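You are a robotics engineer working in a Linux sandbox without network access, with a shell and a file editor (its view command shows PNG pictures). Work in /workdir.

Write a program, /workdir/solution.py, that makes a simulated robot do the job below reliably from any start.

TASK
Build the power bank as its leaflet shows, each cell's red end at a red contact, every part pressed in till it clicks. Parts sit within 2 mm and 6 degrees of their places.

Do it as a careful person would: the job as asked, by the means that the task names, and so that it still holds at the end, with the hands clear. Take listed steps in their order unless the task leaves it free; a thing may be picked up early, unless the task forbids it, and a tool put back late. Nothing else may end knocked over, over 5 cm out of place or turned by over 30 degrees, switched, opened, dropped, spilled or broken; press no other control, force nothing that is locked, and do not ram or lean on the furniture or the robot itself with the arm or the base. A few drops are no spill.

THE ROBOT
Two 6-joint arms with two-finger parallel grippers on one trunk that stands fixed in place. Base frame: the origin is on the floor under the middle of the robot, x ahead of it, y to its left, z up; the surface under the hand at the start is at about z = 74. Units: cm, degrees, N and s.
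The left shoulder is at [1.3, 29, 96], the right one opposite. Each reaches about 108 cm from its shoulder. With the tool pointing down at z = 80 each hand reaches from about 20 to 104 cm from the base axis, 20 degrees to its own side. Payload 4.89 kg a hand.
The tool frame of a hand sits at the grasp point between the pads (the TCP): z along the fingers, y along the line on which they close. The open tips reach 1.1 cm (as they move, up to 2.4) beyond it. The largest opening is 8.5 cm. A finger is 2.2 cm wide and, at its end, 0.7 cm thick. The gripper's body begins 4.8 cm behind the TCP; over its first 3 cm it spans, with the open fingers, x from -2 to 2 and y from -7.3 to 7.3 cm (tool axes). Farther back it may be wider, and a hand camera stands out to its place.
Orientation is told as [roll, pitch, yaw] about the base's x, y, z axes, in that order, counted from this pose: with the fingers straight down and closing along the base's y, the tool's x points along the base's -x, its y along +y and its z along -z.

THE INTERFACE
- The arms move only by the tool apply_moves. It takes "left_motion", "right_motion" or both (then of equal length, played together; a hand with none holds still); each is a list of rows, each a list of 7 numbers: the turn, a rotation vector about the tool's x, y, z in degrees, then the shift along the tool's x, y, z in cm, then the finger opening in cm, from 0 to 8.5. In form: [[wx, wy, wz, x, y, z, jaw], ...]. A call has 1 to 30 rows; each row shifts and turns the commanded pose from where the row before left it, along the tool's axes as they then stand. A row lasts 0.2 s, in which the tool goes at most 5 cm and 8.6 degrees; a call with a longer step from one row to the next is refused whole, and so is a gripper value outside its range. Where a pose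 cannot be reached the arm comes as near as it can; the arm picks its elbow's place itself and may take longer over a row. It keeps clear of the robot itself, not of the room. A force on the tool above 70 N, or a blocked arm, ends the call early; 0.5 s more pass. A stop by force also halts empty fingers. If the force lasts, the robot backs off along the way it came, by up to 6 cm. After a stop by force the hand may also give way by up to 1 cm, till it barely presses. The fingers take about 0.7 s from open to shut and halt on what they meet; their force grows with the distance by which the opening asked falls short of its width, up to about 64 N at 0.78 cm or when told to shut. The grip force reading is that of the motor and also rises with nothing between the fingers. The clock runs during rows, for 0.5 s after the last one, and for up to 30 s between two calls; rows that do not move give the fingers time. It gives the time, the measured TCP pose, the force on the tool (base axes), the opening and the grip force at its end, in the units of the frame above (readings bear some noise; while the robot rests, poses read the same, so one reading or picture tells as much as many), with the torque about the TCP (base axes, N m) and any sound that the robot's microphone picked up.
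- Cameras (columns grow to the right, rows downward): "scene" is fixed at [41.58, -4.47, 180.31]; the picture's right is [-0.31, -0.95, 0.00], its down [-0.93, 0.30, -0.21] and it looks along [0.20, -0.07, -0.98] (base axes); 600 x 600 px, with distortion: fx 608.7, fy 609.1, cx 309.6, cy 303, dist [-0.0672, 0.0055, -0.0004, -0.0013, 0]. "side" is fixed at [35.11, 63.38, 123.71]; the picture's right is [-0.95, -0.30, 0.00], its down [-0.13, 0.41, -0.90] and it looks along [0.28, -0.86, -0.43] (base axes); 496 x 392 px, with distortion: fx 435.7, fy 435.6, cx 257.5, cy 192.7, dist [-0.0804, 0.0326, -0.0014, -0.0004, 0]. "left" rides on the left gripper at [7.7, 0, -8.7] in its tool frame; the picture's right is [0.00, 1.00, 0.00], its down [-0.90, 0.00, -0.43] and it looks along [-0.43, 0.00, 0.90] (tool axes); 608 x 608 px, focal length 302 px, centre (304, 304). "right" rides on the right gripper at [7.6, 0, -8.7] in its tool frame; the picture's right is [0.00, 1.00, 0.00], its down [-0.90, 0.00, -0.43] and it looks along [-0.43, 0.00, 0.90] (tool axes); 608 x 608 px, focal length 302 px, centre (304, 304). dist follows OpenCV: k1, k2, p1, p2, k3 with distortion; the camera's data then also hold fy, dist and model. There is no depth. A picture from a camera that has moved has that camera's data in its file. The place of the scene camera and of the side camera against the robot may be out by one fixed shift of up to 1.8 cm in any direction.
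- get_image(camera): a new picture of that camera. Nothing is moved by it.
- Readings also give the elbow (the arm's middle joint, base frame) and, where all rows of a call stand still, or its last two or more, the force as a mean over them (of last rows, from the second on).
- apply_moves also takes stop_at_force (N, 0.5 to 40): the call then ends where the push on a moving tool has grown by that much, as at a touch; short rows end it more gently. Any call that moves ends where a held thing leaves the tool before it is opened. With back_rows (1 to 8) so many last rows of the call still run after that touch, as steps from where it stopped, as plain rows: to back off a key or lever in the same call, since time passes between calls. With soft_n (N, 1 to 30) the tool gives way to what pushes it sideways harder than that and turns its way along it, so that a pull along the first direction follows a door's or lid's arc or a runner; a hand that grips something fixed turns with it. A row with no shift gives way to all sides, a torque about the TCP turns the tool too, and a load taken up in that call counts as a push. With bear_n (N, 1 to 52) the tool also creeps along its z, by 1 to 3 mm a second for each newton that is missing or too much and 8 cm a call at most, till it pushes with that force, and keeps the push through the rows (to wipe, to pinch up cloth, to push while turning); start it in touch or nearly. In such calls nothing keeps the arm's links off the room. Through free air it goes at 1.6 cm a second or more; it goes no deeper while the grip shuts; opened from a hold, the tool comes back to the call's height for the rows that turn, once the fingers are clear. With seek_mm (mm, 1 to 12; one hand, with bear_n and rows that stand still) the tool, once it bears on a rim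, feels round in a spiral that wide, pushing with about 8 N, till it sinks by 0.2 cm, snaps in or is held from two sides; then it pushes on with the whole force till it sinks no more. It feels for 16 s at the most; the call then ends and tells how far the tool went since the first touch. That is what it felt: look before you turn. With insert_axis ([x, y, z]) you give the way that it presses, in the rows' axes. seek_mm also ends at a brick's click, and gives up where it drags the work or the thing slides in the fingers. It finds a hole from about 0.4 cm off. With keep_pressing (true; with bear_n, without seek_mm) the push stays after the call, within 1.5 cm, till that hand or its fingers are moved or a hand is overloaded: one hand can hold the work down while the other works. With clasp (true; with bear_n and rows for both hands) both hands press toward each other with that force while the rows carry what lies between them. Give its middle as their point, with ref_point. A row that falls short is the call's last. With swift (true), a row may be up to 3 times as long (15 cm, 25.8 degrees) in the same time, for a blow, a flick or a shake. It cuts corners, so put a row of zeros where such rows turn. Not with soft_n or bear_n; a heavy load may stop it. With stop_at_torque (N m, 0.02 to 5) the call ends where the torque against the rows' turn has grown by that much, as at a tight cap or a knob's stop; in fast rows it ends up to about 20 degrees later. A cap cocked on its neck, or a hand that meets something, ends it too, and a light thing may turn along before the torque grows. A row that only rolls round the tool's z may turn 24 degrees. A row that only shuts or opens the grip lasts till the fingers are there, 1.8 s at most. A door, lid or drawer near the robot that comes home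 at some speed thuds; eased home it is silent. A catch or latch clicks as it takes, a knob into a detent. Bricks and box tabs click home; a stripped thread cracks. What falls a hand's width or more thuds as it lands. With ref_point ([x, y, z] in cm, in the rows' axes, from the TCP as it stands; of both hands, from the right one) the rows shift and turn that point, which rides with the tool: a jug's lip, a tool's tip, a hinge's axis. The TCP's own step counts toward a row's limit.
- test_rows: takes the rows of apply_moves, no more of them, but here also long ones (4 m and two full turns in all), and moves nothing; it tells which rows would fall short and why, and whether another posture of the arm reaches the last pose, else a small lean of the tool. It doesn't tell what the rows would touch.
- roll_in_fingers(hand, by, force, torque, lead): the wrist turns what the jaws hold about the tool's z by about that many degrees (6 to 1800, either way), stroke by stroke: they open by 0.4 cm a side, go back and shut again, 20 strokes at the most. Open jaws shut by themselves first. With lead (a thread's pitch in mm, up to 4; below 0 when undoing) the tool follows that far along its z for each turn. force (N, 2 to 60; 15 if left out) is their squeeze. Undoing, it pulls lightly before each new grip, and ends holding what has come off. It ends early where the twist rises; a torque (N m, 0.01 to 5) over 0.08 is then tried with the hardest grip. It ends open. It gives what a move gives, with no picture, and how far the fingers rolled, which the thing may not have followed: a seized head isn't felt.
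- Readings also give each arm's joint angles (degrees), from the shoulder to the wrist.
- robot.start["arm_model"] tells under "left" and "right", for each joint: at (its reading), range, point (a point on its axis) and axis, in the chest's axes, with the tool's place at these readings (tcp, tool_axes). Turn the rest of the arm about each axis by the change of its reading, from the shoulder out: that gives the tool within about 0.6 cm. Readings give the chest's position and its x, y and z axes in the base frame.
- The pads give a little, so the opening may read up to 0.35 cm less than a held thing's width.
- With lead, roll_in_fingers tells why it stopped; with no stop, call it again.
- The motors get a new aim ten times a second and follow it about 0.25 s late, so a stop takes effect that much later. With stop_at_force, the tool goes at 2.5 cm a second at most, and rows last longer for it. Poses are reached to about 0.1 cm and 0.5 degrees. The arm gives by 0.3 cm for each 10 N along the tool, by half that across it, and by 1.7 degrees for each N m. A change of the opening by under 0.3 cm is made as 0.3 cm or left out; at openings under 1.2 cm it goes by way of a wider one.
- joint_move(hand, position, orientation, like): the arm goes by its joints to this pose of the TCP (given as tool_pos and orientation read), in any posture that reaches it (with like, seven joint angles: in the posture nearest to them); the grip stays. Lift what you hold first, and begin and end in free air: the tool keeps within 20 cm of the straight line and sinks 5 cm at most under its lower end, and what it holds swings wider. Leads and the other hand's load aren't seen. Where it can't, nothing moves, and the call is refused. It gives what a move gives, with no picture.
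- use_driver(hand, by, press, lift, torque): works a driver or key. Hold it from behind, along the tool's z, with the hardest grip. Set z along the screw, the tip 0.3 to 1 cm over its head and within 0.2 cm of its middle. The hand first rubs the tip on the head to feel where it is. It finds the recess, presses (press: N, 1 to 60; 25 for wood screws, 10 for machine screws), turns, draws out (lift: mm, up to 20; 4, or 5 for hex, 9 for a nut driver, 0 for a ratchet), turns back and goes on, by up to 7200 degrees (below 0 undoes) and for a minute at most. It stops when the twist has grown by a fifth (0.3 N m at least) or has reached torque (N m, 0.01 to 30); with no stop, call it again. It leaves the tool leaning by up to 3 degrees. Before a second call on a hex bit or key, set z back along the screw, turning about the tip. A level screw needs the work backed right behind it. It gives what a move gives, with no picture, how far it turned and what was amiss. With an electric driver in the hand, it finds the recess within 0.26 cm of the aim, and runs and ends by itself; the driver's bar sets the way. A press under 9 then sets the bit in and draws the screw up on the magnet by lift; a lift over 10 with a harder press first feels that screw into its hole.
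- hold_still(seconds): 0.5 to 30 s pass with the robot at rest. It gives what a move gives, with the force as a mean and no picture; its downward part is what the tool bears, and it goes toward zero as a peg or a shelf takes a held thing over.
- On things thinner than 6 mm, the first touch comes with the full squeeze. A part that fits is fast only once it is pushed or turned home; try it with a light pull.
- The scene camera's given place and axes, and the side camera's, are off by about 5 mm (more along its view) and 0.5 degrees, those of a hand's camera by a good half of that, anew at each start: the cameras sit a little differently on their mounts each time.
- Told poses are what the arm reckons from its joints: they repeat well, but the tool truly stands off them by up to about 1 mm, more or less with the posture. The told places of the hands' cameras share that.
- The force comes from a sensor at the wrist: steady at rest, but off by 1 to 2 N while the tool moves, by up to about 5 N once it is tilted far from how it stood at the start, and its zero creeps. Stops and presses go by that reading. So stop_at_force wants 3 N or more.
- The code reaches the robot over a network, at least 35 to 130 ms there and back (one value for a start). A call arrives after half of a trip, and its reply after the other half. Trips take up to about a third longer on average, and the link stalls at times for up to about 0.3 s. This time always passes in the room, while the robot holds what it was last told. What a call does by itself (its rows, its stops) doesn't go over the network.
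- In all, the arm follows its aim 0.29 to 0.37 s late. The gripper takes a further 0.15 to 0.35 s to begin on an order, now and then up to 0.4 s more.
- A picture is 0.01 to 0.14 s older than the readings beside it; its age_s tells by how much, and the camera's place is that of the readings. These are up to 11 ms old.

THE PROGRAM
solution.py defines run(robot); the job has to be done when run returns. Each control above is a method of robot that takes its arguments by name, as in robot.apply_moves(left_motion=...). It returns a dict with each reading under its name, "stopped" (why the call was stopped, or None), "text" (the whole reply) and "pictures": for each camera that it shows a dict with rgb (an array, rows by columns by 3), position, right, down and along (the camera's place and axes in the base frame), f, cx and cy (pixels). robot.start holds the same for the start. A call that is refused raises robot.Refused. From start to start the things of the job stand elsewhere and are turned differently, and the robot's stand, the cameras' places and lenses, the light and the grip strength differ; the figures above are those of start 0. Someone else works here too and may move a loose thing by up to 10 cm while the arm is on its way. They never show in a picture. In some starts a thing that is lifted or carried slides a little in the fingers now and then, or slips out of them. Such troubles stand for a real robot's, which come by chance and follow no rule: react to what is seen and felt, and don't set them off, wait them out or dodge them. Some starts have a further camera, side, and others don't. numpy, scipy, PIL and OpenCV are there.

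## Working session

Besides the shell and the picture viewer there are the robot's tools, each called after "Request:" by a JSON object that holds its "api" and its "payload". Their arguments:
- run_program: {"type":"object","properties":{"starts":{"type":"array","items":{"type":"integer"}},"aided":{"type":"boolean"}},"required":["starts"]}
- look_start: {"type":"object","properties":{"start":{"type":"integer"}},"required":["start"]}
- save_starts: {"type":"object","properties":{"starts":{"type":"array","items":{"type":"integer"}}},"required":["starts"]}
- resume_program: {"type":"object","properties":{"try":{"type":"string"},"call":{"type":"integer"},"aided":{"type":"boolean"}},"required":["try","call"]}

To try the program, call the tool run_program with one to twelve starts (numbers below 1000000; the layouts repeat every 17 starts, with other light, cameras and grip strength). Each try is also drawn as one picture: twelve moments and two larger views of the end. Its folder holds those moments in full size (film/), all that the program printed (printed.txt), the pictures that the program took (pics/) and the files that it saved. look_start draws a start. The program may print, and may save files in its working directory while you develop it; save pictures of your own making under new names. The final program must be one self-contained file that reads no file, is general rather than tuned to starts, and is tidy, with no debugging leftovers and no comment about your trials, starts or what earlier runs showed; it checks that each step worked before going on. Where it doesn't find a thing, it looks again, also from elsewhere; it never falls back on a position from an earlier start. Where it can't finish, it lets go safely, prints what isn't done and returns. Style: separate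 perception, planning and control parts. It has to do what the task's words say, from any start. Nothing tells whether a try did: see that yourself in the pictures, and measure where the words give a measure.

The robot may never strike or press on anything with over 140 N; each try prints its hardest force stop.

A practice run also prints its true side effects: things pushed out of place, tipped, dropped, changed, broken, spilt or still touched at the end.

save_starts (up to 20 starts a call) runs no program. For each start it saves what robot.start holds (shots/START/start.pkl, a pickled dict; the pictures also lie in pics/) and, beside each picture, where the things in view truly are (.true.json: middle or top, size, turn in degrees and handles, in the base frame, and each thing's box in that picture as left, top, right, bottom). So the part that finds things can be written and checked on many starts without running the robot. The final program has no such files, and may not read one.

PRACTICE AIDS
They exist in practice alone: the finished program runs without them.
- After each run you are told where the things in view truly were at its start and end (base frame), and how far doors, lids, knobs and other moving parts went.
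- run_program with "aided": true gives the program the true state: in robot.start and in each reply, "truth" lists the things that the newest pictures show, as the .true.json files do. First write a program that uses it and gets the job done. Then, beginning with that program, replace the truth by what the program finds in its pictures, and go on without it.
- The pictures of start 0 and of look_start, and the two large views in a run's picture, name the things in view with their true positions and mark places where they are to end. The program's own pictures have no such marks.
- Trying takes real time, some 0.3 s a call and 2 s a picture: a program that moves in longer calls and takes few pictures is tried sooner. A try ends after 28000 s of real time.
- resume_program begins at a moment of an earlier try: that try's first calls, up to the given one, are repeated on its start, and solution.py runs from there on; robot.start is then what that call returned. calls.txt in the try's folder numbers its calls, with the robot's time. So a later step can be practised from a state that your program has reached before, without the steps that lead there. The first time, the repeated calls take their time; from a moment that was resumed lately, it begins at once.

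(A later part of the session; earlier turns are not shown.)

```bash
cd /workdir && sed -n 520,720p dev/p4_control.py
```

```text
        self.park(giver)
        return True

    def lay_aside(self, lean):
        scene, arm = self.scene, self.arm
        sites, relief = scene.clearings(arm.load, self.SIDING), scene.relief()
        goals = (plan_put_down(arm.reach, arm.load, arm.grip, pitch, sites, relief) for pitch in (lean, lean / 2, 0))
        goal = next((goal for goal in goals if goal is not None), None)
        if goal is None:
            raise Setback(f"there is no room to lay down the {arm.load.name}")
        self.put_down(goal)

    def put_down(self, goal):
        """Lowers the load by touch from above this pose of the hand; it is then the stray part."""
        arm = self.arm
        arm.travel(raised(goal, 0.9), self.headroom)
        arm.bear_down(raised(goal, -0.6), 2.5, 0.2)
        self.scene.stray = arm.let_go(1.0)
        arm.move(raised(arm.aim @ frame(z=2), 0.5), raised(arm.aim @ frame(z=3), 2), stride=1.5)

    # ------------------------------------------------------------ setting and pressing

    def lay_out_shell(self):
        """Moves the bottom shell to the building site."""
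        scene = self.scene
        if not self.surveys:
            self.survey()
        site = scene.clearings(WHITE, self.SITE, but=next(iter(scene.loose.get(WHITE, [])), None))[0]
        self.take(WHITE, site)
        self.arm.travel(raised(site @ inverse(self.arm.grip), 0.9), self.headroom)
        self.arm.bear_down(raised(site @ inverse(self.arm.grip), -0.4), 3, 0.2)
        pose = self.arm.let_go(1.0)
        scene.bank = frame(*pose[:2, 3], scene.room.table, yaw_of(pose))
        self.arm.move(raised(self.arm.aim, 3))

    def fit(self):
        """Takes the step's part, sets it into its seat, presses it home and checks it; goes on from any of these."""
        if self.step in self.scene.done:
            return
        if not self.clicked:
            self.take(self.step.part, self.scene.seat(self.step))
        if self.arm.load:
            self.set_in(self.step, self.line_up(self.step))
        if not self.clicked:
            self.press_home(self.step)
        self.check_seated(self.step)

    def line_up(self, step):
        """Measures the seat and the held part; returns the hand's pose with the part in its seat."""
        scene, arm, part = self.scene, self.arm, step.part
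        hover = self.headroom - 0.25 - scene.room.table - step.seat[2, 3] - part.bottom
        for attempt in range(5):
            over = raised(scene.seat(step) @ inverse(arm.grip), hover)
            views = []
            for pose in seat_views(part, scene.bank, over, arm.pose, attempt > 0):
                arm.travel(pose, self.headroom - 0.25)
                views.append(arm.look())
                self.measure_load(views[-1])
            if self.measure_bank(views, least=0.5 if attempt else 0.63):
                goal = scene.seat(step) @ inverse(arm.grip)
                if apart(goal, over) < (0.5 if part.half[0] < 3 else 1.5):
                    arm.move(raised(goal, hover), stride=3.0)
                    return goal
            elif not self.spot_bank(views):
                self.find_bank()
        scene.stray = arm.pose @ arm.grip
        raise Setback(f"the seat of the {part.name} is not to be seen")

    def set_in(self, step, goal):
        """Lowers the held part into its seat and lets go of it."""
        arm = self.arm
        lower = self.push_in_fuse if step.part is FUSE else self.lower_shell if step.part.is_shell else self.lower_part
        if not lower(step, goal):
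            arm.move(raised(goal, step.release + 1.5), stride=1.0)
            raise Setback(f"the {step.part.name} does not enter its seat")
        self.scene.stray = arm.let_go()
        arm.move(raised(goal, step.release + 2.5), stride=1.0)

    def lower_part(self, step, goal):
        self.arm.settle(raised(goal, step.release + 0.45), 0.04)
        return self.arm.bear_down(raised(goal, step.release), 5, 0.25) < 0.3

    def lower_shell(self, step, goal):
        """Lowers a shell by touch; while it hangs on the tabs of the one below, it is swayed from side to side."""
        arm = self.arm
        arm.settle(raised(goal, step.release + 0.25), 0.03)
        height = arm.bear_down(goal, 2, 0.1)
        for sway in (0.17, -0.2, 0.25):
            if height > 0.15:
                arm.play([arm.aim @ frame(y=side * sway) for side in (1, 1, -1, -1, 0, 0)])
                height = arm.bear_down(goal, 1.5, 0.1)
        return height < step.release

    def push_in_fuse(self, step, goal):
        """Aims once more from just above the slot and pushes the fuse in while holding it."""
        arm = self.arm
        arm.move(raised(goal, 1.0))
        view = arm.look()
        self.measure_load(view)
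        self.measure_bank([view], shifts=(0.15,), least=0.5)
        goal = self.scene.seat(step) @ inverse(arm.grip)
        arm.settle(raised(goal, 0.85), 0.02)
        return arm.bear_down(raised(goal, -0.1), 38, 0.25) < 0.5 or arm.clicked

    def press_home(self, step):
        """Checks how the part lies in its seat and presses it with the shut fingers till it clicks."""
        scene, arm, part = self.scene, self.arm, step.part
        tips = self.facing(scene.seat(step)) @ frame(z=step.face + fingertip(0))
        self.presses += 1
        if apart(arm.pose, tips) > 1:
            arm.jaw = part.width + 0.5
            arm.travel(raised(tips, 2.5), self.headroom)
        heights = []
        for turn, spot_x in enumerate(step.spots * (1 if len(step.spots) > 1 else 2)):
            if not self.lies_ready(step):
                raise Setback(f"the {part.name} does not lie ready in its seat")
            tips = self.facing(scene.seat(step) @ frame(spot_x, 0, step.face + fingertip(0)))
            arm.jaw = 0
            arm.move(raised(tips, 2.5), raised(tips, 2.5))
            arm.set_jaw(0)
            arm.move(raised(tips, 0.6 * step.release + 0.15))
            arm.bear_down(raised(tips, -0.5), step.force + 4 * min(turn + self.presses - 1, 3 if part is CELL else 2))
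            heights.append(arm.pose[2, 3] - tips[2, 3])
            arm.move(raised(tips, 2.5), stride=1.5)
            if arm.clicked and heights[-1] < 0.2:
                return
            arm.set_jaw(part.width + 0.5)
        if self.presses < 5 or max(heights) > 0.05:
            raise Setback(f"the {part.name} has not clicked in")
        print(f"The {part.name} is pressed down to its depth, but no click was heard.")

    def lies_ready(self, step):
        """Looks at the part in its seat and at the bank; a cell, which jams if it is pressed aslant, from two sides."""
        scene, arm, part = self.scene, self.arm, step.part
        views = [arm.look()]
        if part is CELL:
            arm.move(*seat_views(part, scene.bank, raised(arm.aim, 0.5), arm.pose, False))
            views.append(arm.look())
        pose, support = follow(part, raised(scene.seat(step), 0.5 * step.release), views, LYING / (1 if part is CELL else 3))
        if not part.is_shell:
            self.measure_bank(views, [(pose, part.box(0.1))], (0.4,))
        elif min(support) > 0.6:
            scene.bank_under(part, pose)
        askew = part is CELL and abs(pitch_of(pose)) > CELL_SLANT
        return part is PANE or min(support) > 0.35 and apart(pose, scene.seat(step)) < 0.45 and not askew

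    def facing(self, pose):
        """This pose of the hand or its half turn, whichever is nearer."""
        return min((pose, pose @ frame(yaw=180)), key=lambda hand: abs(wrapped(yaw_of(hand) - yaw_of(self.arm.pose))))

    def check_seated(self, step):
        """Looks down on a part that has clicked and on the bank, which the press may have shifted."""
        scene, arm, part = self.scene, self.arm, step.part
        scene.done.append(step)
        scene.stray, arm.jaw = None, 3
        arm.travel(top_view(arm.reach, part, self.facing(scene.seat(step)), self.headroom + 0.5), self.headroom)
        view = arm.look()
        if self.measure_bank([view]) and part is not PANE:
            pose, _ = follow(part, scene.seat(step), [view], FLAT, shift=0.4)
            if apart(pose, scene.seat(step)) > 0.2:
                print(f"The {part.name} has clicked but seems {10 * apart(pose, scene.seat(step)):.0f} mm off its place.")

    # ------------------------------------------------------------ getting clear

    def recover(self):
        """Lifts the hands clear and parks the idle one; the working one keeps what it still holds."""
        for arm in self.by_turn[::-1]:
            try:
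                arm.play([arm.aim] * 2)
                if arm.load and (arm.has_lost or arm.clicked or arm is not self.arm):
                    pose = arm.let_go(0.4 if arm.clicked else 1.0)
                    self.scene.stray = pose if arm is self.arm else self.scene.stray
                elif not arm.load and arm.squeeze > 4 and arm.opening > 0.05:
                    arm.set_jaw(arm.opening + 0.8)
                back = arm.pose @ frame(z=2.5)
                arm.move(back, raised(back, max(0, self.headroom + 2.5 - back[2, 3])), stride=1.5)
                if arm is not self.arm:
                    self.park(arm)
            except Setback as setback:
                print(f"Setback: {setback}")

    def finish(self):
        """Puts down what is still held and takes the hands away."""
        if self.arm.load:
            self.persist(lambda: self.arm.load and self.lay_aside(0))
        self.arm.jaw = 8.5
        self.park(self.arm)


def run(robot):
    builder = Builder(robot)
    try:
        builder.build()
    except (Setback, robot.Refused) as reason:
        print(f"Giving up: {reason}")
    try:
        builder.finish()
    except (Setback, robot.Refused) as reason:
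        print(f"The hands may not be clear: {reason}")
    missing = [step.part.name for step in LEAFLET if step not in builder.scene.done]
    print("Not fitted: " + ", ".join(missing) if missing else "The power bank is built; every part clicked in.")
```

```bash
cd /workdir && cat dev/p3_planning.py
```

```text
# ===================================================================== Planning

LOOSE_TOP = 2.5     # no loose part stands higher above the table


def distance_to(solids, points):
    """How near the points come to the solids."""
    nearest = np.inf
    for pose, box in solids:
        local = carry(inverse(pose), points)
        nearest = min(nearest, np.linalg.norm(local - np.clip(local, *box), axis=-1).min())
    return nearest


@lru_cache(maxsize=256)
def hand_points(opening):
    """Points on the underside of the fingers, the gripper and its camera."""
    boxes = [*hand_blocks(opening), block((-10, -2.4), (-2.5, 2.5), (6.5, 12)), block((-3.8, 3.8), (-3, 3), (7.8, 18)),
             block((-5, 5), (-5, 5), (18, 30))]
    return np.concatenate([lattice(np.linspace(low[0], high[0], 8), np.linspace(low[1], high[1], 4), low[2])
                           for low, high in boxes])


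class Relief:
    """How high the known things stand, as a map of the table."""
    CORNER, GRAIN, SIZE = np.array([10, -90]), 0.1, np.array([1000, 1500])

    def __init__(self, solids, table):
        self.heights = np.full(self.SIZE[::-1], table, np.float32)
        for corners in sorted((carry(pose, lattice(*box.T)) for pose, box in solids), key=lambda at: at[:, 2].max()):
            cv2.fillConvexPoly(self.heights, cv2.convexHull(self.cells(corners)), corners[:, 2].max())

    def cells(self, points):
        return np.int32(np.clip(np.rint((points[:, :2] - self.CORNER) / self.GRAIN), 0, self.SIZE - 1))

    def clearance(self, points):
        x, y = self.cells(points).T
        return np.min(points[:, 2] - self.heights[y, x])

    def leeway(self, hand, opening, width):
        """How far a hand that closes from this opening to this width could still sink."""
        return min(self.clearance(carry(hand, hand_points(round(gap, 1)))) for gap in (opening, width))

    def crowds(self, hand, opening):
        """Whether something stands right beside the open fingers."""
        return self.clearance(carry(hand, hand_points(round(opening + 0.6, 1)) * [1.25, 1, 1])) < -0.25


class Scene:
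    """What is built so far and where the other parts are believed to be."""

    def __init__(self):
        self.room = Room(TABLE)
        self.loose = {}             # for each kind of part its likely poses, the surest first
        self.bank = None            # the pose of the bottom shell, once it lies on the building site
        self.done = []
        self.stray = None           # where the part in work is, unless it is at its first place or held for its seat

    def wanted(self):
        parts = [step.part for step in LEAFLET if step not in self.done]
        return Counter(parts if self.bank is not None else [WHITE, *parts])

    def seat(self, step):
        return self.bank @ step.seat

    def height(self):
        return max([WHITE.top] + [step.seat[2, 3] + step.part.top for step in self.done])

    def layer(self):
        """The topmost shell, its pose in the bank and the steps that are done in it."""
        part, seat, steps = WHITE, np.eye(4), []
        for step in self.done:
            part, seat, steps = (step.part, step.seat, []) if step.part in (GREY, COVER) else (part, seat, [*steps, step])
        return part, seat, steps

    def host(self):
        """The topmost shell as it looks now, and its pose in the bank."""
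        part, seat, steps = self.layer()
        cells = np.array([step.seat[:3, 3] - seat[:3, 3] for step in steps if step.part is CELL])
        return replace(filled(part, cells), rests=(seat[2, 3],)), seat

    def bank_solids(self, grow=0.0):
        if self.bank is None:
            return []
        return [(self.bank, replace(WHITE, top=self.height()).box(grow))]

    def built_solids(self):
        """The walls of the topmost shell and what is seated in it."""
        if self.bank is None:
            return []
        host, place = self.host()
        inside = [(self.seat(step), box) for step in self.layer()[2] if step.part is not CELL
                  for box in step.part.body or [step.part.box()]]
        return [(self.bank @ place, wall) for wall in host.walls or [host.box()]] + inside

    def loose_parts(self, but=None):
        wanted = self.wanted()
        others = wanted - Counter([] if self.stray is None else list(wanted)[:1])
        return [(part, pose) for part, poses in self.loose.items() for pose in poses[:others[part]] if pose is not but]

    def loose_solids(self, but=None):
        return [(pose, part.box()) for part, pose in self.loose_parts(but)]

    def relief(self, but=None):
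        built = [(pose, box + [[-0.05, -0.05, 0], [0.05, 0.05, 0.12]]) for pose, box in self.built_solids()]
        return Relief(self.loose_solids(but) + built, self.room.table)

    def colours(self, view):
        """Where the known things show their colours in a view, as (colour, points)."""
        things = self.loose_parts() + [(step.part, self.seat(step)) for step in self.layer()[2]]
        known = [(colour, carry(pose, 1.08 * part.skin.points[part.skin.colours == colour]))
                 for part, pose in things if part.skin for colour in set(part.skin.colours)]
        if self.bank is not None:
            corners = lattice(*WHITE.box(0.15).T)
            faces = [carry(self.bank, corners[side * corners[:, axis] > 0.5]) for axis in range(3) for side in (-1, 1)]
            known += [("white", face) for face in faces
                      if len(face) and (self.layer()[0] is WHITE or view.sees(face.mean(0)[None], self.built_solids())[0])]
        if self.layer()[0] is COVER:
            known += [("shaded", carry(self.bank, oblong(PORT_X, WINDOW_Y, 1.5, 1.3, self.height())))]
        return known

    def lies(self, part):
        """The heights and tilts at which a fallen part is looked for right side up."""
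        table, top = self.room.table, self.height()
        if part in (CELL, FUSE, BUTTON):
            return []
        if part.skin:
            return [frame(z=table + level) for level in np.arange(0.15, top + 0.5, 0.8)]
        tilts = [frame(roll=roll) for roll in range(-56, 57, 14)] + [frame(pitch=pitch) for pitch in (-12, -6, 6, 12)]
        return [frame(z=table + top), *(raised(tilt, table - carry(tilt, lattice(*part.box().T))[:, 2].min()) for tilt in tilts)]

    def find(self, part, views, near, radius):
        """Where the views seem to show the stray part, as (quality, pose), best first; it can't lie inside others."""
        built = self.built_solids()
        results = [(quality * (0.3 if part.skin and distance_to(built, [part.middle(raised(pose, 0.2))]) == 0 else 1), pose)
                   for quality, pose in find_fallen(part, views, near, radius, self.room, self.lies(part), self.colours, built)]
        return distinct(results, 1.5)

    def bank_under(self, part, pose):
        """A shell that has entered its seat hides the bank but moves with it, and so tells where it is."""
        for step in LEAFLET:
            if step.part is part and part.is_shell and apart(pose, self.bank) < 1 and tilt_of(pose) < 1.5:
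                if abs(pose[2, 3] - self.seat(step)[2, 3]) < step.release:
                    self.bank = frame(*pose[:2, 3], self.bank[2, 3], yaw_of(pose))

    def seat_under(self, part, pose):
        """The open step in whose seat a part lies ready to be pressed, or None."""
        steps = [step for step in LEAFLET if step not in self.done and step.part is part and self.bank is not None]
        for step, turn in product(steps, part.turns):
            offset = inverse(self.seat(step)) @ pose @ frame(yaw=turn)
            if (step.seat[2, 3] == steps[0].seat[2, 3] and np.all(np.abs(offset[:3, 3]) < [0.2, 0.35, step.release + 0.1])
                    and abs(yaw_of(offset)) < 16 / max(1, part.half[0]) and tilt_of(offset) < (CELL_SLANT if part is CELL else 10)):
                return step
        return None

    def revise(self, part, old, *new):
        """Puts new knowledge of a loose part in place of the old."""
        self.loose[part] = [*new, *(pose for pose in self.loose.get(part, [])
                                    if pose is not old and all(apart(pose, other) > 1.2 for other in new))]

    def openness(self, part, site, others):
        """How bare the table is around a part at this site, and how far the other solids are."""
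        length, width = np.maximum(part.half, 2.5)
        footprint = lattice(np.linspace(-length, length, 13), (-width, 0, width), 0.5)
        surround = lattice(np.linspace(-length - 1.7, length + 1.7, 15), np.linspace(-width - 2.4, width + 2.4, 7), 0.5)
        return 3 * min(distance_to(others, carry(site, footprint)), 4.5) + 20 * self.room.is_bare(carry(site, surround)).mean()

    def clearings(self, part, around, but=None):
        """Bare places for a part near a point, lengthwise across the robot's front, the best first."""
        others = self.loose_solids(but) + self.bank_solids()
        sites = [frame(around[0] + x, around[1] + y, self.room.table, -90) for x in range(-8, 13) for y in range(-12, 15, 2)]
        return sorted(sites, key=lambda site: apart(site, frame(*around)) / 4 - self.openness(part, site, others))

    def ways_out(self, part, pose, shifts):
        """Those of the shifts that slide a part clear of the known things, the one to the most open place first."""
        others, points = self.loose_solids() + self.bank_solids(), carry(pose, part.surface[::3])
        least = min(distance_to(others, points), 0.5) - 0.05
        site = frame(*part.middle(pose)[:2], self.room.table, yaw_of(pose))
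        shifts = [shift for shift in shifts if self.room.holds(points + shift).all()
                  and all(distance_to(others, points + share * shift) > least for share in (0.1, 0.3, 0.6, 1))]
        return sorted(shifts, key=lambda shift: -sum(self.openness(part, frame(*share * shift) @ site, others) for share in (0.5, 1)))


class Reach:
    """What one arm can reach in the room, from the lengths of its links."""
    SPAN, SIDE_STEP, WRIST, HAND, GIRTH = 80.5, 13.4, 10.0, 24.2, 7.5

    def __init__(self, start, side, room):
        self.shoulder = np.add(start["chest position"], start["arm_model"][side]["point"][0])
        self.inward, self.room = 1 if side == "right" else -1, room
        self.park = frame(74, self.shoulder[1] + 4 * self.inward, room.table + 36)

    def heading(self, hand):
        x, y, _ = carry(hand, (0, 0, self.HAND)) - self.shoulder
        return np.degrees(np.arctan2(y, x) - self.inward * np.arcsin(min(1, self.SIDE_STEP / np.hypot(x, y))))

    def wound(self, hand):
        """The hand's yaw as the wrist comes to it without passing its stop."""
        heading = self.heading(hand)
        return heading + wrapped(yaw_of(hand) - heading)

    def allows(self, hand, points=hand_points(5)):
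        """Whether the hand can be at this pose, with the arm and these points of it clear of the room."""
        across = frame(yaw=self.heading(hand))[:3, 1]
        outward = np.cross(across, hand[:3, 2])
        outward /= np.linalg.norm(outward)
        wrist = carry(hand, (0, 0, self.HAND)) - self.WRIST * outward - self.inward * self.SIDE_STEP * across
        points = carry(hand, points)
        return (np.linalg.norm(wrist - self.shoulder) < self.SPAN and outward @ hand[:3, 0] > np.cos(np.radians(163))
                and min(wrist[1] - self.GIRTH, points[:, 1].min() - 0.3) > self.room.wall
                and wrist[2] - self.GIRTH > self.room.table + LOOSE_TOP + 2
                and not self.room.behind_leaflet(points, 0.5).any())

    def between(self, start, goal, stride=4.5, sweep=8.0):
        """Poses along the straight way, near enough together for one row each."""
        first, last = (np.r_[pose[:3, 3], self.wound(pose), pitch_of(pose), roll_of(pose)] for pose in (start, goal))
        span = last - first
        count = int(max(np.linalg.norm(span[:3]) / stride, np.abs(span[3:]).sum() / sweep)) + 1
        return [frame(*(first + span * k / count)) for k in range(1, count + 1)]

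    def route(self, start, goal, level, points):
        """Corners of a way on which these points of the hand and its load stay above a level."""
        ends = [raised(pose, max(0, level - carry(pose, points)[:, 2].min())) for pose in (start, goal)]
        leave, arrive = (frame(0.4 * (58 - pose[0, 3]), 0.4 * (-12 - pose[1, 3]), 2) @ pose for pose in ends)
        righted = [levelled(raised(pose, 2)) for pose in (leave, arrive)]
        for middle in ([], [leave], [arrive], [leave, arrive], righted):
            corners = [ends[0], *middle, ends[1]]
            poses = [pose for pair in zip(corners, corners[1:]) for pose in self.between(*pair)]
            if all(self.allows(pose, points) for pose in poses[1:-1]):
                break
        return [*corners, goal]


# ---------------------------------------------------------------- grasps for seating

@dataclass(eq=False)
class Grasp:
    pose: np.ndarray            # the part's pose, under the turn in which it will be seated
    hand: np.ndarray            # the hand's pose relative to the part
    opening: float
    cost: float
    grazes: bool                # the fingertips come down to what the part lies on


def holds_on(part):
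    """Poses of the hand relative to a part with which it can be seated, as (cost, pose), the plainest first."""
    shifts = (0, -2, 2, -4, 4) if part.is_shell else (0,)
    holds = []
    for flip, shift, pitch in product((0, 180), shifts, (0,) if part is CELL else (0, -12, 12, -24, 24)):
        drop = 1.1 * np.sin(np.radians(abs(pitch)))
        level = max(part.tip_level, min(part.bottom + 0.25, part.tip_level) + drop)
        if level < part.top - 0.15:
            hand = frame(part.grip_shift + shift, 0, level, flip, pitch) @ frame(z=fingertip(part.width))
            holds.append((flip / 300 + abs(shift) / 2 + abs(pitch) / 5, hand))
    return sorted(holds, key=lambda hold: hold[0])


def plan_grasp(reach, now, part, pose, seat, relief, doubt=lambda hand, opening: 0):
    """The best grasp on a part with which this arm can also bring it to its seat, or None.

    `doubt` gives further costs for a pose of the hand.
    """
    best = None
    for cost, hand in holds_on(part):
        if best and cost > best.cost:
            break
        if not reach.allows(seat @ hand):
            continue
        for turn, margin in product(part.turns, (part.margin, 0.7)):
            turned, opening = pose @ frame(yaw=turn), part.width + margin
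            place = turned @ hand
            leeway = relief.leeway(place, opening, part.width)
            if leeway > -0.2 and all(reach.allows(raised(place, lift), hand_points(opening)) for lift in (0, 6)):
                winding = sum(abs(reach.wound(place) - reach.wound(other)) for other in (now, seat @ hand))
                crossing = max(0, reach.inward * place[1, 3] - 12)
                total = (cost + winding / 500 + 2 * relief.crowds(place, opening) + 5 * max(0, -leeway) + crossing / 4
                         + part.margin - margin + doubt(place, opening))
                if not best or total < best.cost:
                    best = Grasp(turned, hand, opening, total, leeway < 0.1)
    return best


def plan_drag(reach, part, pose):
    """How to hook a part that lies along the wall and draw it out: (opening, first pose, last pose) or None."""
    opening = float(np.clip(2 * part.half[0] - 2, 0, 8))
    facing = levelled(pose) @ frame(yaw=90 if pose[0, 0] < 0 else -90)
    way = next((way for way in range(2, 18) if reach.allows(frame(*pose[:3, 3] + (0, way, 3)))), None)
    for (flip, pitch), shift in product(((0, -27), (0, -32), (180, 45), (180, 52)), (0, -0.35, 0.35)):
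        lean = np.radians(abs(pitch))
        behind = part.half[1] + 0.3 + 1.1 * np.cos(lean) + (part.top - part.bottom) * np.tan(lean)
        tips = facing @ frame(behind, shift * opening, part.bottom + 0.25 + 1.1 * np.sin(lean), flip, pitch)
        hook = tips @ frame(z=fingertip(opening))
        if way and reach.allows(hook, hand_points(opening)):
            return opening, hook, frame(y=way + 2.5) @ hook
    return None


# ---------------------------------------------------------------- righting a fallen part

@dataclass(eq=False)
class Pinch:
    hand: np.ndarray            # the hand's pose in the room
    width: float
    opening: float
    lean: float                 # the hand's pitch when it puts the part down again
    cost: float
    grazes: bool


def closings(part, pose):
    """Attitudes of a hand over a part, each with the angle between its closing line and the part's nearest axis."""
    axes = np.concatenate([(pose @ frame(yaw=turn))[:3, :3].T for turn in part.turns])
    angles = {(round(np.degrees(np.arctan2(-x, y))), round(share * np.clip(np.degrees(np.arcsin(z)), -26, 26)))
              for x, y, z in [*axes, *-axes, *ring(1, [0])[::2]] if abs(z) < 0.9 for share in (0, 1)}
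    attitudes = [frame(yaw=yaw, roll=roll) for yaw, roll in sorted(angles)]
    return [(attitude, np.degrees(np.arccos(min(1, np.abs(axes @ attitude[:3, 1]).max())))) for attitude in attitudes]


def bite(points):
    """Where fingers around x = 0 meet these points: (middle, width, level up to which they hold), or None."""
    across = points[np.abs(points[:, 0]) < 1.25, 1]
    if not len(across):
        return None
    sides = [points[(np.abs(points[:, 0]) < 0.9) & (np.abs(points[:, 1] - y) < 0.03), 2] for y in (across.min(), across.max())]
    if min(map(len, sides)) == 0:
        return None
    return (across.min() + across.max()) / 2, np.ptp(across), min((side.mean() + side.max()) / 2 for side in sides)


def best_lean(part, grip, opening):
    """The hand's pitch at which a held part is best put down to bring it nearer to upright, and the cost.

    A fuse can't stand, so it is laid flat.
    """
    leans = np.arange(-25, 66, 5)
    ups = np.c_[-np.sin(np.radians(leans)), 0 * leans, np.cos(np.radians(leans))]
    tilt = np.degrees(np.arccos(np.clip(np.abs(ups @ grip[:3, 0]) if part is FUSE else ups @ grip[:3, 2], -1, 1)))
    fall = (carry(grip, part.surface) @ ups.T).min(0) - (hand_points(round(opening, 1)) @ ups.T).min(0)
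    cost = np.minimum(tilt / 12, 4 + np.abs(tilt - 90) / 25) + 3 * np.maximum(fall + 0.1, 0) + np.abs(leans) / 60
    return leans[np.argmin(cost)], cost.min()


def pinches(part, pose, relief, doubt):
    """Ways to take hold of a part however it lies, the best first."""
    points, found = carry(pose, part.surface), []
    for (attitude, skew), pitch in product(closings(part, pose), (0, -10, -20, -30, 15, 30)):
        base = frame(*part.middle(pose)) @ attitude @ frame(pitch=pitch)
        local = carry(inverse(base), points)
        span = min(np.ptp(local[:, 0]) / 2 + 0.5, 8)
        for share, margin in product(np.linspace(-1, 1, 11), (1.4, 0.7)):
            middle, width, level = bite(local - [share * span, 0, 0]) or (0, np.inf, 0)
            if width + margin > 8.5:
                continue
            hand = base @ frame(share * span, middle, level + fingertip(width))
            leeway = relief.leeway(hand, width + margin, width)
            depth = min(leeway, 0.6)
            if depth > -0.08:
                hand = raised(hand, -max(depth, 0.15))
                lean, cost = best_lean(part, inverse(hand) @ pose, width)
                cost += (skew / 8 + 4 * (0.6 - depth) + share ** 2 + abs(pitch) / 25 + abs(roll_of(attitude)) / 40
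                         + 1.4 - margin + relief.crowds(hand, width + margin) + doubt(hand, width + margin))
                found.append(Pinch(hand, width, width + margin, lean, cost, leeway < depth + 0.1))
    return sorted(found, key=lambda pinch: pinch.cost)


def plan_put_down(reach, part, grip, lean, sites, relief):
    """A pose of the hand, leaning so much, at which it or its load touches the table at one of these sites."""
    load = carry(grip, part.surface)
    points = np.r_[hand_points(4), load]
    for site, yaw in product(sites[:40], reach.inward * np.array([-90, 90] if part.is_shell else [-45, 0, -75, 45, 75])):
        hand = frame(yaw=yaw, pitch=lean)
        x, y, _ = site[:3, 3] - carry(hand, load).mean(0)
        hand = frame(x, y, site[2, 3] - carry(hand, points)[:, 2].min()) @ hand
        if reach.allows(hand) and relief.clearance(carry(hand, points * [1.2, 1.2, 1])) > -0.3:
            return hand
    return None


def plan_slide(reach, now, part, pose, shifts, relief):
    """A pose of the shut hand on top of a part and the first of these shifts that it can make from there, or None."""
    points, middle = carry(pose, part.surface), part.middle(pose)
    top = points[np.linalg.norm((points - middle)[:, :2], axis=1) < 1.3, 2].max()
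    for shift, turn in product(shifts, (0, 45, -45, 90, -90, 180)):
        hand = frame(*middle[:2], top + fingertip(0), yaw_of(now) + turn)
        way = [frame(*share * shift) @ hand for share in (0, 0.5, 1)]
        if all(reach.allows(pose) and relief.leeway(pose, 0, 0) > 0 for pose in way):
            return hand, shift
    return None


def fuse_by_its_foot(pose):
    """The pose of a fuse that lies about flat, made quite flat, and a pose of the hand that leaves its head free."""
    heading = np.degrees(np.arctan2(-pose[1, 2], -pose[0, 2]))
    flat = frame(*carry(pose, (0, 0, 1.2)), heading, -90) @ frame(z=-1.2)
    return flat, flat @ frame(-0.15, 0, 0, 180, -90) @ frame(z=fingertip(FUSE.width))


def meeting(table, right, left):
    """The pose of a part at which both hands, posed like this relative to it, lean equally to their own sides."""
    up, across = right[:3, 2] + left[:3, 2], left[:3, 2] - right[:3, 2]
    up, across = up / np.linalg.norm(up), across / np.linalg.norm(across)
    pose = frame(57, 0, table + 9)
    pose[:3, :3] = np.cross(across, up), across, up
    return pose


# ---------------------------------------------------------------- viewpoints

def top_view(reach, part, hand, level):
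    """A pose above a grasp from which the camera looks down on the part, the fingertips above this level."""
    above = raised(hand, level + 2.4 - hand[2, 3])
    forward = levelled(hand)[:3, 0]
    options = [(3, 5), (0, 6), (-4, 8)] if part.is_shell else [(7, 0), (4, 2), (0, 4), (-4, 6)]
    poses = [frame(*(ahead * forward + [0, 0, rise])) @ above for ahead, rise in options]
    return next((pose for pose in poses if reach.allows(pose)), raised(above, 3))


def seat_views(part, bank, over, now, thorough):
    """Poses from which the camera sees the seat past a held part, given the pose right over the seat."""
    if part is CELL:
        x, y, _ = carry(inverse(bank), over[:3, 3])
        ahead = 3 * np.sign(over[:3, 0] @ bank[:3, 0]) - x
        shifts = [bank[:3, :2] @ (ahead, side - y) for side in (-6.5, 6.5)]
    else:
        shifts = [side * levelled(over)[:3, 1] for side in (-7.5, 7.5)]
    sides = sorted((frame(*shift) @ over for shift in shifts), key=lambda pose: apart(pose, now))
    if part is CELL or part.is_shell:
        return sides if thorough or part.is_shell else sides[:1]
    return [*sides, over] if thorough else [over]


def calibration_views(shell):
    """Hand poses turned and tilted about a shell, which reveal how the camera is mounted."""
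    stations = [(-4, 5, 0, 0, 0), (4, -5, 0, 18, 0), (3, 3, 45, 0, 20), (-5, 0, 90, -12, 0), (5, 0, 90, 22, 0),
                (0, -3, 135, 0, -20), (-3, -5, 180, 0, 0), (0, 5, 180, 0, 0)]
    return [shell @ frame(x, y, 1, *attitude) @ frame(4, 0, 9) for x, y, *attitude in stations]


def survey_views(side, table, again):
    """Poses from which one hand's camera takes in its half of the table; others each time."""
    y = (-33 if side == "right" else 9) + (0, 4, -2)[again % 3]
    return [frame(x + (0, -4, 3)[again % 3], y, table + 24) for x in (52, 77)]


def search_places(table, now):
    """Places all over the table around which a lost part is looked for, the nearest first."""
    return sorted((frame(x, y, table) for x in (42, 59, 76) for y in (-36, -18, 0, 18)), key=lambda place: apart(place, now))


def views_around(reach, now, place, height):
    """Three poses, with the TCP this high above a place, from which the camera sees it from different sides."""
    spread = max((height + 9) / 15, 1.35)
    options = [[frame(*place, yaw) @ frame(7.7 - spread * x, spread * y, height) for x, y in ((10, 0), (-1, 8), (-1, -8))]
               for yaw in (yaw_of(now), 0, -90, 90)]
    options = [[pose for pose in poses if reach.allows(pose) and pose[0, 3] > 30] for poses in options]
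    return max(options, key=len)
```

```bash
cd /workdir && sed -n 1,330p dev/p2_perception.py
```

```text
# =================================================================== Perception

class Eye:
    """What is known about one hand camera: the table's colour in it and the error of its mount."""

    def __init__(self):
        self.white = None
        self.correction = np.eye(4)


def ramp(value, low, high):
    return np.clip((value - low) / (high - low), 0, 1)


class View:
    """One picture of a hand camera, with colours relative to the table's."""

    def __init__(self, picture, eye, hand, opening, table, load=()):
        self.eye, self.hand, self.load = eye, hand, load
        left, _, right = np.linalg.svd(np.array([picture[k] for k in ("right", "down", "along")], float).T)
        self.told = frame(*picture["position"])
        self.told[:3, :3] = left @ right
        self.distance = self.told[2, 3] - table
        self.focal, self.centre = picture["f"], np.array([picture["cx"], picture["cy"]]) - 0.5
        self.rgb = picture["rgb"].astype(np.float32) + 8
        if eye.white is None:
            eye.white = np.median(self.rgb[:len(self.rgb) // 2].reshape(-1, 3), axis=0)
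        self.image = self.rgb / eye.white
        self.hand_solids = [(hand, box + [[-0.1], [0.1]]) for box in hand_blocks(opening)]
        self.maps = {}

    @property
    def camera(self):
        return self.told @ self.eye.correction

    def project(self, points, nudge=np.eye(4)):
        local = carry(inverse(self.camera @ nudge), points)
        return self.focal * local[..., :2] / np.maximum(local[..., 2:], 0.1) + self.centre

    def cast(self, pixels, level):
        """Where the rays through these pixels meet a level plane."""
        camera = self.camera
        rays = np.c_[(pixels - self.centre) / self.focal, np.ones(len(pixels))] @ camera[:3, :3].T
        return camera[:3, 3] + rays * (level - camera[2, 3]) / np.minimum(rays[:, 2:], -0.05)

    def sees(self, points, solids=()):
        """Which points lie in the picture and behind neither the hand nor one of the solids."""
        pixels = self.project(points)
        seen = np.all((pixels > 3) & (pixels < np.array(self.image.shape[1::-1]) - 4), axis=-1)
        for pose, box in [*self.hand_solids, *solids]:
            back = inverse(pose)
            origin = carry(back, self.camera[:3, 3])
            ray = carry(back, points) - origin
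            ray[np.abs(ray) < 1e-9] = 1e-9
            first, second = (box[0] - origin) / ray, (box[1] - origin) / ray
            enter, leave = np.minimum(first, second).max(-1), np.maximum(first, second).min(-1)
            seen &= ~((enter < leave) & (enter < 1) & (leave > 0))
        return seen

    def tinted(self, tint):
        if tint not in self.maps:
            self.maps[tint] = cv2.GaussianBlur(self.image @ np.float32(tint), (0, 0), 0.6)
        return self.maps[tint]

    def colour(self, name):
        """How much each pixel has this colour, from 0 to 1."""
        if name.startswith("not "):
            return 1 - self.colour(name[4:])
        if name not in self.maps:
            smooth = cv2.GaussianBlur(self.image, (0, 0), 0.6)
            r, b = (np.log(smooth[..., k] / smooth[..., 1]) for k in (0, 2))
            shine = np.log(smooth.mean(-1))
            plain = ramp(np.maximum(abs(r), abs(b)), 0.3, 0.15)
            hollow, groove, ridge = (
                cv2.morphologyEx(shine, kind, np.ones((int(size * self.focal / self.distance) | 1,) * 2, np.uint8))
                for kind, size in ((cv2.MORPH_BLACKHAT, 4.5), (cv2.MORPH_BLACKHAT, 0.6), (cv2.MORPH_TOPHAT, 0.6)))
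            self.maps.update(
                shine=shine, plain=plain, bare=plain * ramp(abs(shine + 0.12), 0.36, 0.28),
                floor=ramp(np.maximum(r, -b), 0.25, 0.15) * ramp(shine, -0.6, -0.4),
                paper=plain * ramp(shine, 0.15, 0.3) * ramp(r - b, 0.0, 0.05),
                whitish=0.7 + 0.3 * ramp(shine, 0.2, 0.5), greyish=1 - 0.3 * ramp(shine, 0.2, 0.5),
                red=ramp(r, 0.4, 0.7) * ramp(b, -0.6, -0.4),
                reddish=ramp(r, 0.1, 0.3) * ramp(b, -0.6, -0.4),
                green=ramp(r, -0.15, -0.35) * ramp(b, -0.1, -0.25),
                teal=ramp(r, -0.25, -0.5) * ramp(b, -0.25, -0.12),
                orange=ramp(r, 0.25, 0.45) * ramp(b, -0.4, -0.6),
                yellow=ramp(b, -0.35, -0.65) * ramp(r, -0.15, 0.0) * ramp(r, 0.55, 0.4),
                yellowish=ramp(b, -0.2, -0.4) * ramp(r, -0.45, -0.2),
                light=ramp(shine, 0.0, 0.3), dark=ramp(shine, -0.1, -0.4), dim=ramp(shine, 0.3, 0.0),
                pale=plain * ramp(shine, 0.0, 0.25), black=ramp(hollow, 0.25, 0.5) * ramp(shine, 0.0, -0.3),
                white=plain * ramp(shine, -0.3, -0.05) * ramp(r - b, 0.03, 0.08), shaded=ramp(hollow, 0.1, 0.35),
                metal=0.35 + 0.65 * plain * ramp(np.maximum(ridge, groove), 0.06, 0.2), any=np.full_like(shine, 0.5),
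                smoked=ramp(hollow, 0.25, 0.45) * ramp(abs(r - 0.12), 0.45, 0.3) * ramp(b, -0.3, -0.15))
        return self.maps[name]

    def read(self, layer, points):
        """The values of a picture-sized layer at points of the room; a half outside the picture."""
        pixels = np.rint(self.project(points)).astype(int)
        inside = np.clip(pixels, 0, np.array(layer.shape[::-1]) - 1)
        return np.where((inside == pixels).all(-1), layer[inside[..., 1], inside[..., 0]], 0.5)


def spot(view, part, lies, allowed):
    """Rough poses of a part in one view, judged by its colours, as (score, pose), best first.

    `lies` are poses that give the heights and tilts to be tried.
    `allowed` tells for points of the room whether the part may be seen there.
    """
    colour, points = part.signature[0]
    anchor = points[0]
    rows, columns = np.nonzero(view.colour(colour) > 0.5)
    yaws = np.arange(0, 360 / len(part.turns), min(15, 25 // part.half[0]))
    pitch = np.clip(part.half[1] / 5, 0.15, 0.2 if anchor[1] else 0.5)
    found = []
    for index, lie in enumerate(lies):
        spins = np.array([(frame(yaw=yaw) @ lie)[:3, :3] for yaw in yaws])
        places = view.cast(np.c_[columns, rows].astype(float), carry(lie, anchor)[2])
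        places = places[np.unique(np.rint(places[:, :2] / pitch), axis=0, return_index=True)[1]]
        places = places[allowed(places)]
        pairs = np.indices((len(places), len(yaws))).reshape(2, -1).T
        score = np.ones(len(pairs))
        for colour, points in part.signature:
            offsets = np.einsum("kij,nj->kni", spins, points - anchor)
            score *= view.read(view.colour(colour), places[pairs[:, 0], None] + offsets[pairs[:, 1]]).mean(-1)
            pairs, score = pairs[score > 0.3], score[score > 0.3]
        origins = places[pairs[:, 0]] - (spins @ anchor)[pairs[:, 1]]
        found.append(np.c_[score, origins[:, :2], np.full(len(score), index), yaws[pairs[:, 1]]])
    found, results = np.concatenate(found), []
    while len(found):
        best = found[np.argmax(found[:, 0])]
        turn = wrapped((found[:, 4] - best[4]) * len(part.turns)) / len(part.turns)
        near = np.linalg.norm(found[:, 1:3] - best[1:3], axis=1) < max(1.0, part.half[1])
        near &= (abs(turn) < 40) & (found[:, 3] == best[3])
        crest = near & (found[:, 0] > 0.9 * best[0])
        results.append((best[0], frame(*found[crest, 1:3].mean(0), 0, best[4] + turn[crest].mean()) @ lies[int(best[3])]))
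        found = found[~near]
    return results


class Outline:
    """Points on the edges of a part that one view should show, with the picture's contrast across them."""
    SPACING, STEP = 3.0, 0.5

    def __init__(self, view, part, pose, solids, reach):
        self.view, self.reach = view, reach
        pieces = [self.trace(pose, patch, index) for index, patch in enumerate(part.patches)]
        points, normals, patches = (np.concatenate(column) for column in zip(*pieces))
        seen = view.sees(carry(pose, points), [*solids, *((pose, wall) for wall in part.walls)])
        self.points, self.normals, self.patch = points[seen], normals[seen], patches[seen]
        self.pixels = view.project(carry(pose, self.points))
        self.weight = np.array([patch.weight for patch in part.patches])[self.patch]
        self.offsets = np.arange(-reach, reach + 0.01, self.STEP)
        self.drop = np.zeros((len(self.points), len(self.offsets)))
        for tint in {patch.tint for patch in part.patches}:
            own = np.array([patch.tint == tint for patch in part.patches])[self.patch]
            self.drop[own] = self.profile(view.tinted(tint), own)
        self.contrast = np.maximum(self.drop, 0) / (np.abs(self.drop) + 0.06)

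    def trace(self, pose, patch, index):
        pixels = self.view.project(carry(pose, patch.points))
        hull = cv2.convexHull(np.float32(pixels), returnPoints=False)[:, 0]
        start, span = patch.points[hull], patch.points[np.roll(hull, -1)] - patch.points[hull]
        run = pixels[np.roll(hull, -1)] - pixels[hull]
        length = np.maximum(np.linalg.norm(run, axis=1), 1e-6)
        normal = np.c_[run[:, 1], -run[:, 0]] / length[:, None]
        if patch.along is not None:
            length = length * (np.abs(span).argmax(1) == patch.along)
        ends = np.cumsum(np.minimum(length, 600))
        stations = np.arange(self.SPACING / 2, ends[-1], self.SPACING)
        edge = np.searchsorted(ends, stations)
        share = 1 - (ends[edge] - stations) / np.minimum(length[edge], 600)
        return start[edge] + span[edge] * share[:, None], normal[edge], np.full(len(edge), index)

    def profile(self, layer, own):
        """How much the layer falls outward, at each offset from the points."""
        pixels, normals = self.pixels[own, None, None], self.normals[own, None, None]
        across = np.arange(-self.reach - 1, self.reach + 1.01, self.STEP)[:, None, None]
        spots = pixels + normals * across + normals[..., ::-1] * [-1, 1] * np.array([[-1], [0], [1]])
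        values = map_coordinates(layer, [spots[..., 1], spots[..., 0]], order=1, mode="nearest").mean(-1)
        return values[:, :-4] - values[:, 4:]

    def outward(self, pose, nudge=np.eye(4)):
        """How far the points lie outward of where they were traced, with the part at this pose."""
        return np.sum((self.view.project(carry(pose, self.points), nudge) - self.pixels) * self.normals, axis=1)

    def edges(self):
        """For each point the offset of the nearest clear edge and how far it can be trusted."""
        index = np.argmax(self.drop * np.exp(-(self.offsets / self.reach) ** 2), axis=1)
        index = np.clip(index, 1, len(self.offsets) - 2)
        rows = np.arange(len(index))
        for _ in range(2):
            before, here, after = (self.drop[rows, index + k] for k in (-1, 0, 1))
            index = np.clip(index + (after > here) - ((before > here) & (after <= here)), 1, len(self.offsets) - 2)
        before, here, after = (self.drop[rows, index + k] for k in (-1, 0, 1))
        peak = (here >= before) & (here >= after)
        fine = 0.5 * (after - before) / np.maximum(2 * here - before - after, 1e-9) * peak
        return self.offsets[index] + fine * self.STEP, peak * self.contrast[rows, index] ** 2 * self.weight

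    def support(self):
        """The share of the outline that the picture bears out."""
        if len(self.points) < 8:
            return 0.0
        offset, trust = self.edges()
        return float(np.sum(np.sqrt(trust * self.weight) * ramp(abs(offset), 2.0, 1.0)) / self.weight.sum())


def lock_on(view, part, pose, solids, shift, turn):
    """The pose within `shift` and `turn` of the given one whose outline meets the most edges."""
    scale = view.focal / np.linalg.norm(view.camera[:3, 3] - pose[:3, 3])
    radius = np.hypot(*part.half)
    grain = max(1.0, shift * scale / 12)
    reach = np.ceil(1.3 * scale * (shift + radius * np.radians(turn)) + 2)
    outline = Outline(view, part, pose, solids, reach)
    if len(outline.points) < 8:
        return pose
    keep = slice(None, None, len(outline.points) // 400 + 1)
    slopes = np.array([outline.outward(pose @ frame(*step)) / 0.01
                       for step in ((0.01, 0, 0, 0), (0, 0.01, 0, 0), (0, 0, 0, 0.01))])[:, keep]
    shifts = np.linspace(-shift, shift, 2 * int(np.ceil(shift * scale / grain)) + 1)
    turns = np.linspace(-turn, turn, 2 * int(np.ceil(np.radians(turn) * radius * scale / grain / 1.5)) + 1)
    strength = np.maximum(outline.drop, 0) / (np.abs(outline.drop) + 0.2) * outline.weight[:, None]
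    strength = maximum_filter1d(strength[keep], 2 * int(grain) + 1, axis=1)
    trials = lattice(shifts, shifts, turns)
    index = np.clip(np.rint((trials @ slopes + reach) / Outline.STEP).astype(int), 0, strength.shape[1] - 1)
    votes = strength[np.arange(len(strength)), index].sum(1)
    x, y, yaw = trials[np.argmax(votes * (1 - 0.03 * np.sum((trials / [shift, shift, turn + 1e-6]) ** 2, axis=1)))]
    return pose @ frame(x, y, 0, yaw)


def adjust(outlines, pose, prior, spread, mount_spread=None):
    """The pose that lays the outlines on their edges, given a prior with this spread along its six axes.

    With `mount_spread` the camera's mount is corrected too. Each patch may be a little larger or smaller.
    """
    spread = np.r_[spread, mount_spread if mount_spread is not None else []]
    offset, trust = (np.concatenate(column) for column in zip(*(outline.edges() for outline in outlines)))
    patch = np.concatenate([outline.patch for outline in outlines])
    growth = np.eye(patch.max() + 1)[patch]

    def outward(motion):
        nudge = twist(motion[6:]) if len(motion) > 6 else np.eye(4)
        return np.concatenate([outline.outward(pose @ twist(motion), nudge) for outline in outlines])

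    count = len(spread)
    start = outward(np.zeros(count))
    slopes = np.c_[np.array([(outward(0.01 * axis) - start) / 0.01 for axis in np.eye(count)]).T, growth]
    stiffness = 1 / np.r_[spread, np.full(growth.shape[1], 0.5)] ** 2
    strain = np.zeros(len(stiffness))
    strain[:6] = untwist(inverse(prior) @ pose)
    if count > 6:
        strain[6:12] = untwist(outlines[0].view.eye.correction)
    step = np.zeros(len(stiffness))
    for tolerance in (50, 4, 2, 1, 0.7, 0.5, 0.5):
        weight = 0.5 * trust / (1 + ((offset - start - slopes @ step) / tolerance) ** 2)
        normal = slopes.T @ (slopes * weight[:, None]) + np.diag(stiffness)
        step = np.linalg.solve(normal, slopes.T @ (weight * (offset - start)) - stiffness * strain)
    if count > 6:
        outlines[0].view.eye.correction = outlines[0].view.eye.correction @ twist(step[6:12])
    return pose @ twist(step)


def measure(part, sightings, prior, spread, mount_spread=None):
    """Fits one pose to several (view, rough pose, solids); returns it and the support in each view."""
    pose, poses = sightings[0][1], [rough for _, rough, _ in sightings]
    for reach in (3.5, 3.0, 2.5, 2.5):
        outlines = [Outline(view, part, at, solids, reach) for (view, _, solids), at in zip(sightings, poses)]
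        if sum(len(outline.points) for outline in outlines) < 8:
            return pose, [0.0] * len(sightings)
        pose = adjust(outlines, pose, prior, spread, mount_spread)
        poses = [pose] * len(sightings)
    return pose, [Outline(view, part, pose, solids, 2.5).support() for view, _, solids in sightings]


# How far a part may be from where it is expected, along and about its own axes.
FLAT = np.array([1, 1, 0.02, 0.05, 0.05, 10])       # level at a known height
STANDING = np.array([1, 1, 0.1, 0.2, 0.1, 10])      # level at about a known height
LYING = np.array([1, 1, 0.3, 3, 6, 10])             # as it happens to lie
FALLEN = np.array([1, 1, 1, 10, 10, 10])            # on top of other things
HANDED = np.array([0.3, 0.3, 0.3, 1, 1, 1])         # in the other hand
HELD = np.array([0.5, 0.1, 0.08, 0.5, 1.5, 1])      # between the fingers


def follow(part, pose, views, spread, solids=lambda view: (), shift=0.9, turn=4):
    """Measures a part that is near this pose in all the views; returns its pose and the support in each."""
    turn = turn if len(part.turns) <= 2 else 0
    sightings = [(view, lock_on(view, part, pose, solids(view), shift, turn), solids(view)) for view in views]
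    return measure(part, sightings, pose, spread)


def button_at_rest(pose, table):
    """The button stands on its stem or its face, or on the table lies on its rim, with or without the stem's help."""
    cap, tilt = carry(pose, BUTTON.skin.core), tilt_of(pose)
    rest = (0, 60, 90, tilt, 180)[np.searchsorted((40, 73, 110, 145), tilt)]
    tilt = rest if rest in (0, 180) or cap[2] < table + 1.1 else tilt
    return frame(*cap, np.degrees(np.arctan2(pose[1, 2], pose[0, 2])), tilt) @ frame(*-BUTTON.skin.core)


def at_rest(part, pose, table):
    """A measured pose without the errors that the part's roundness and its way of lying rule out."""
    if part is CELL:
        pose = frame(*pose[:3, 3], yaw_of(pose), pitch_of(pose))
    if part is PANE and tilt_of(pose) > 90:
        pose = pose @ frame(z=PANE.top, roll=180)
    if part is BUTTON:
        pose = button_at_rest(pose, table)
    if tilt_of(pose) > 4:
        return pose
    height = pose[2, 3] - table
    rest = min(part.rests, key=lambda rest: abs(rest - height))
    near = -0.1 < height - rest < 0.3 if part is CELL else abs(height - rest) < 0.2 + 0.04 * part.half[0]
    return raised(levelled(pose), max(0.5 * (rest - height) * near, -part.bottom - height))


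def fit_alone(view, part, rough, spread):
    """Measures a spotted part in the one view; returns its pose and the support."""
    pose = lock_on(view, part, rough, (), 0.7, min(30, 30 / part.half[0]) if len(part.turns) <= 2 else 0)
    pose, (support,) = measure(part, [(view, pose, ())], pose, spread)
    return pose, support


def sight(view, part, room, solids=(), tries=8):
    """The parts of one kind that a view shows lying level, as (quality, pose), best first."""
    results, lies = [], [frame(z=room.table + rest) for rest in part.rests]
    for score, rough in spot(view, part, lies, lambda at: room.holds(at) & view.sees(at, solids))[:tries]:
        pose, support = fit_alone(view, part, rough, FLAT)
        results.append((score * support, pose))
    return distinct(results, np.add(part.half, 0.7))
```

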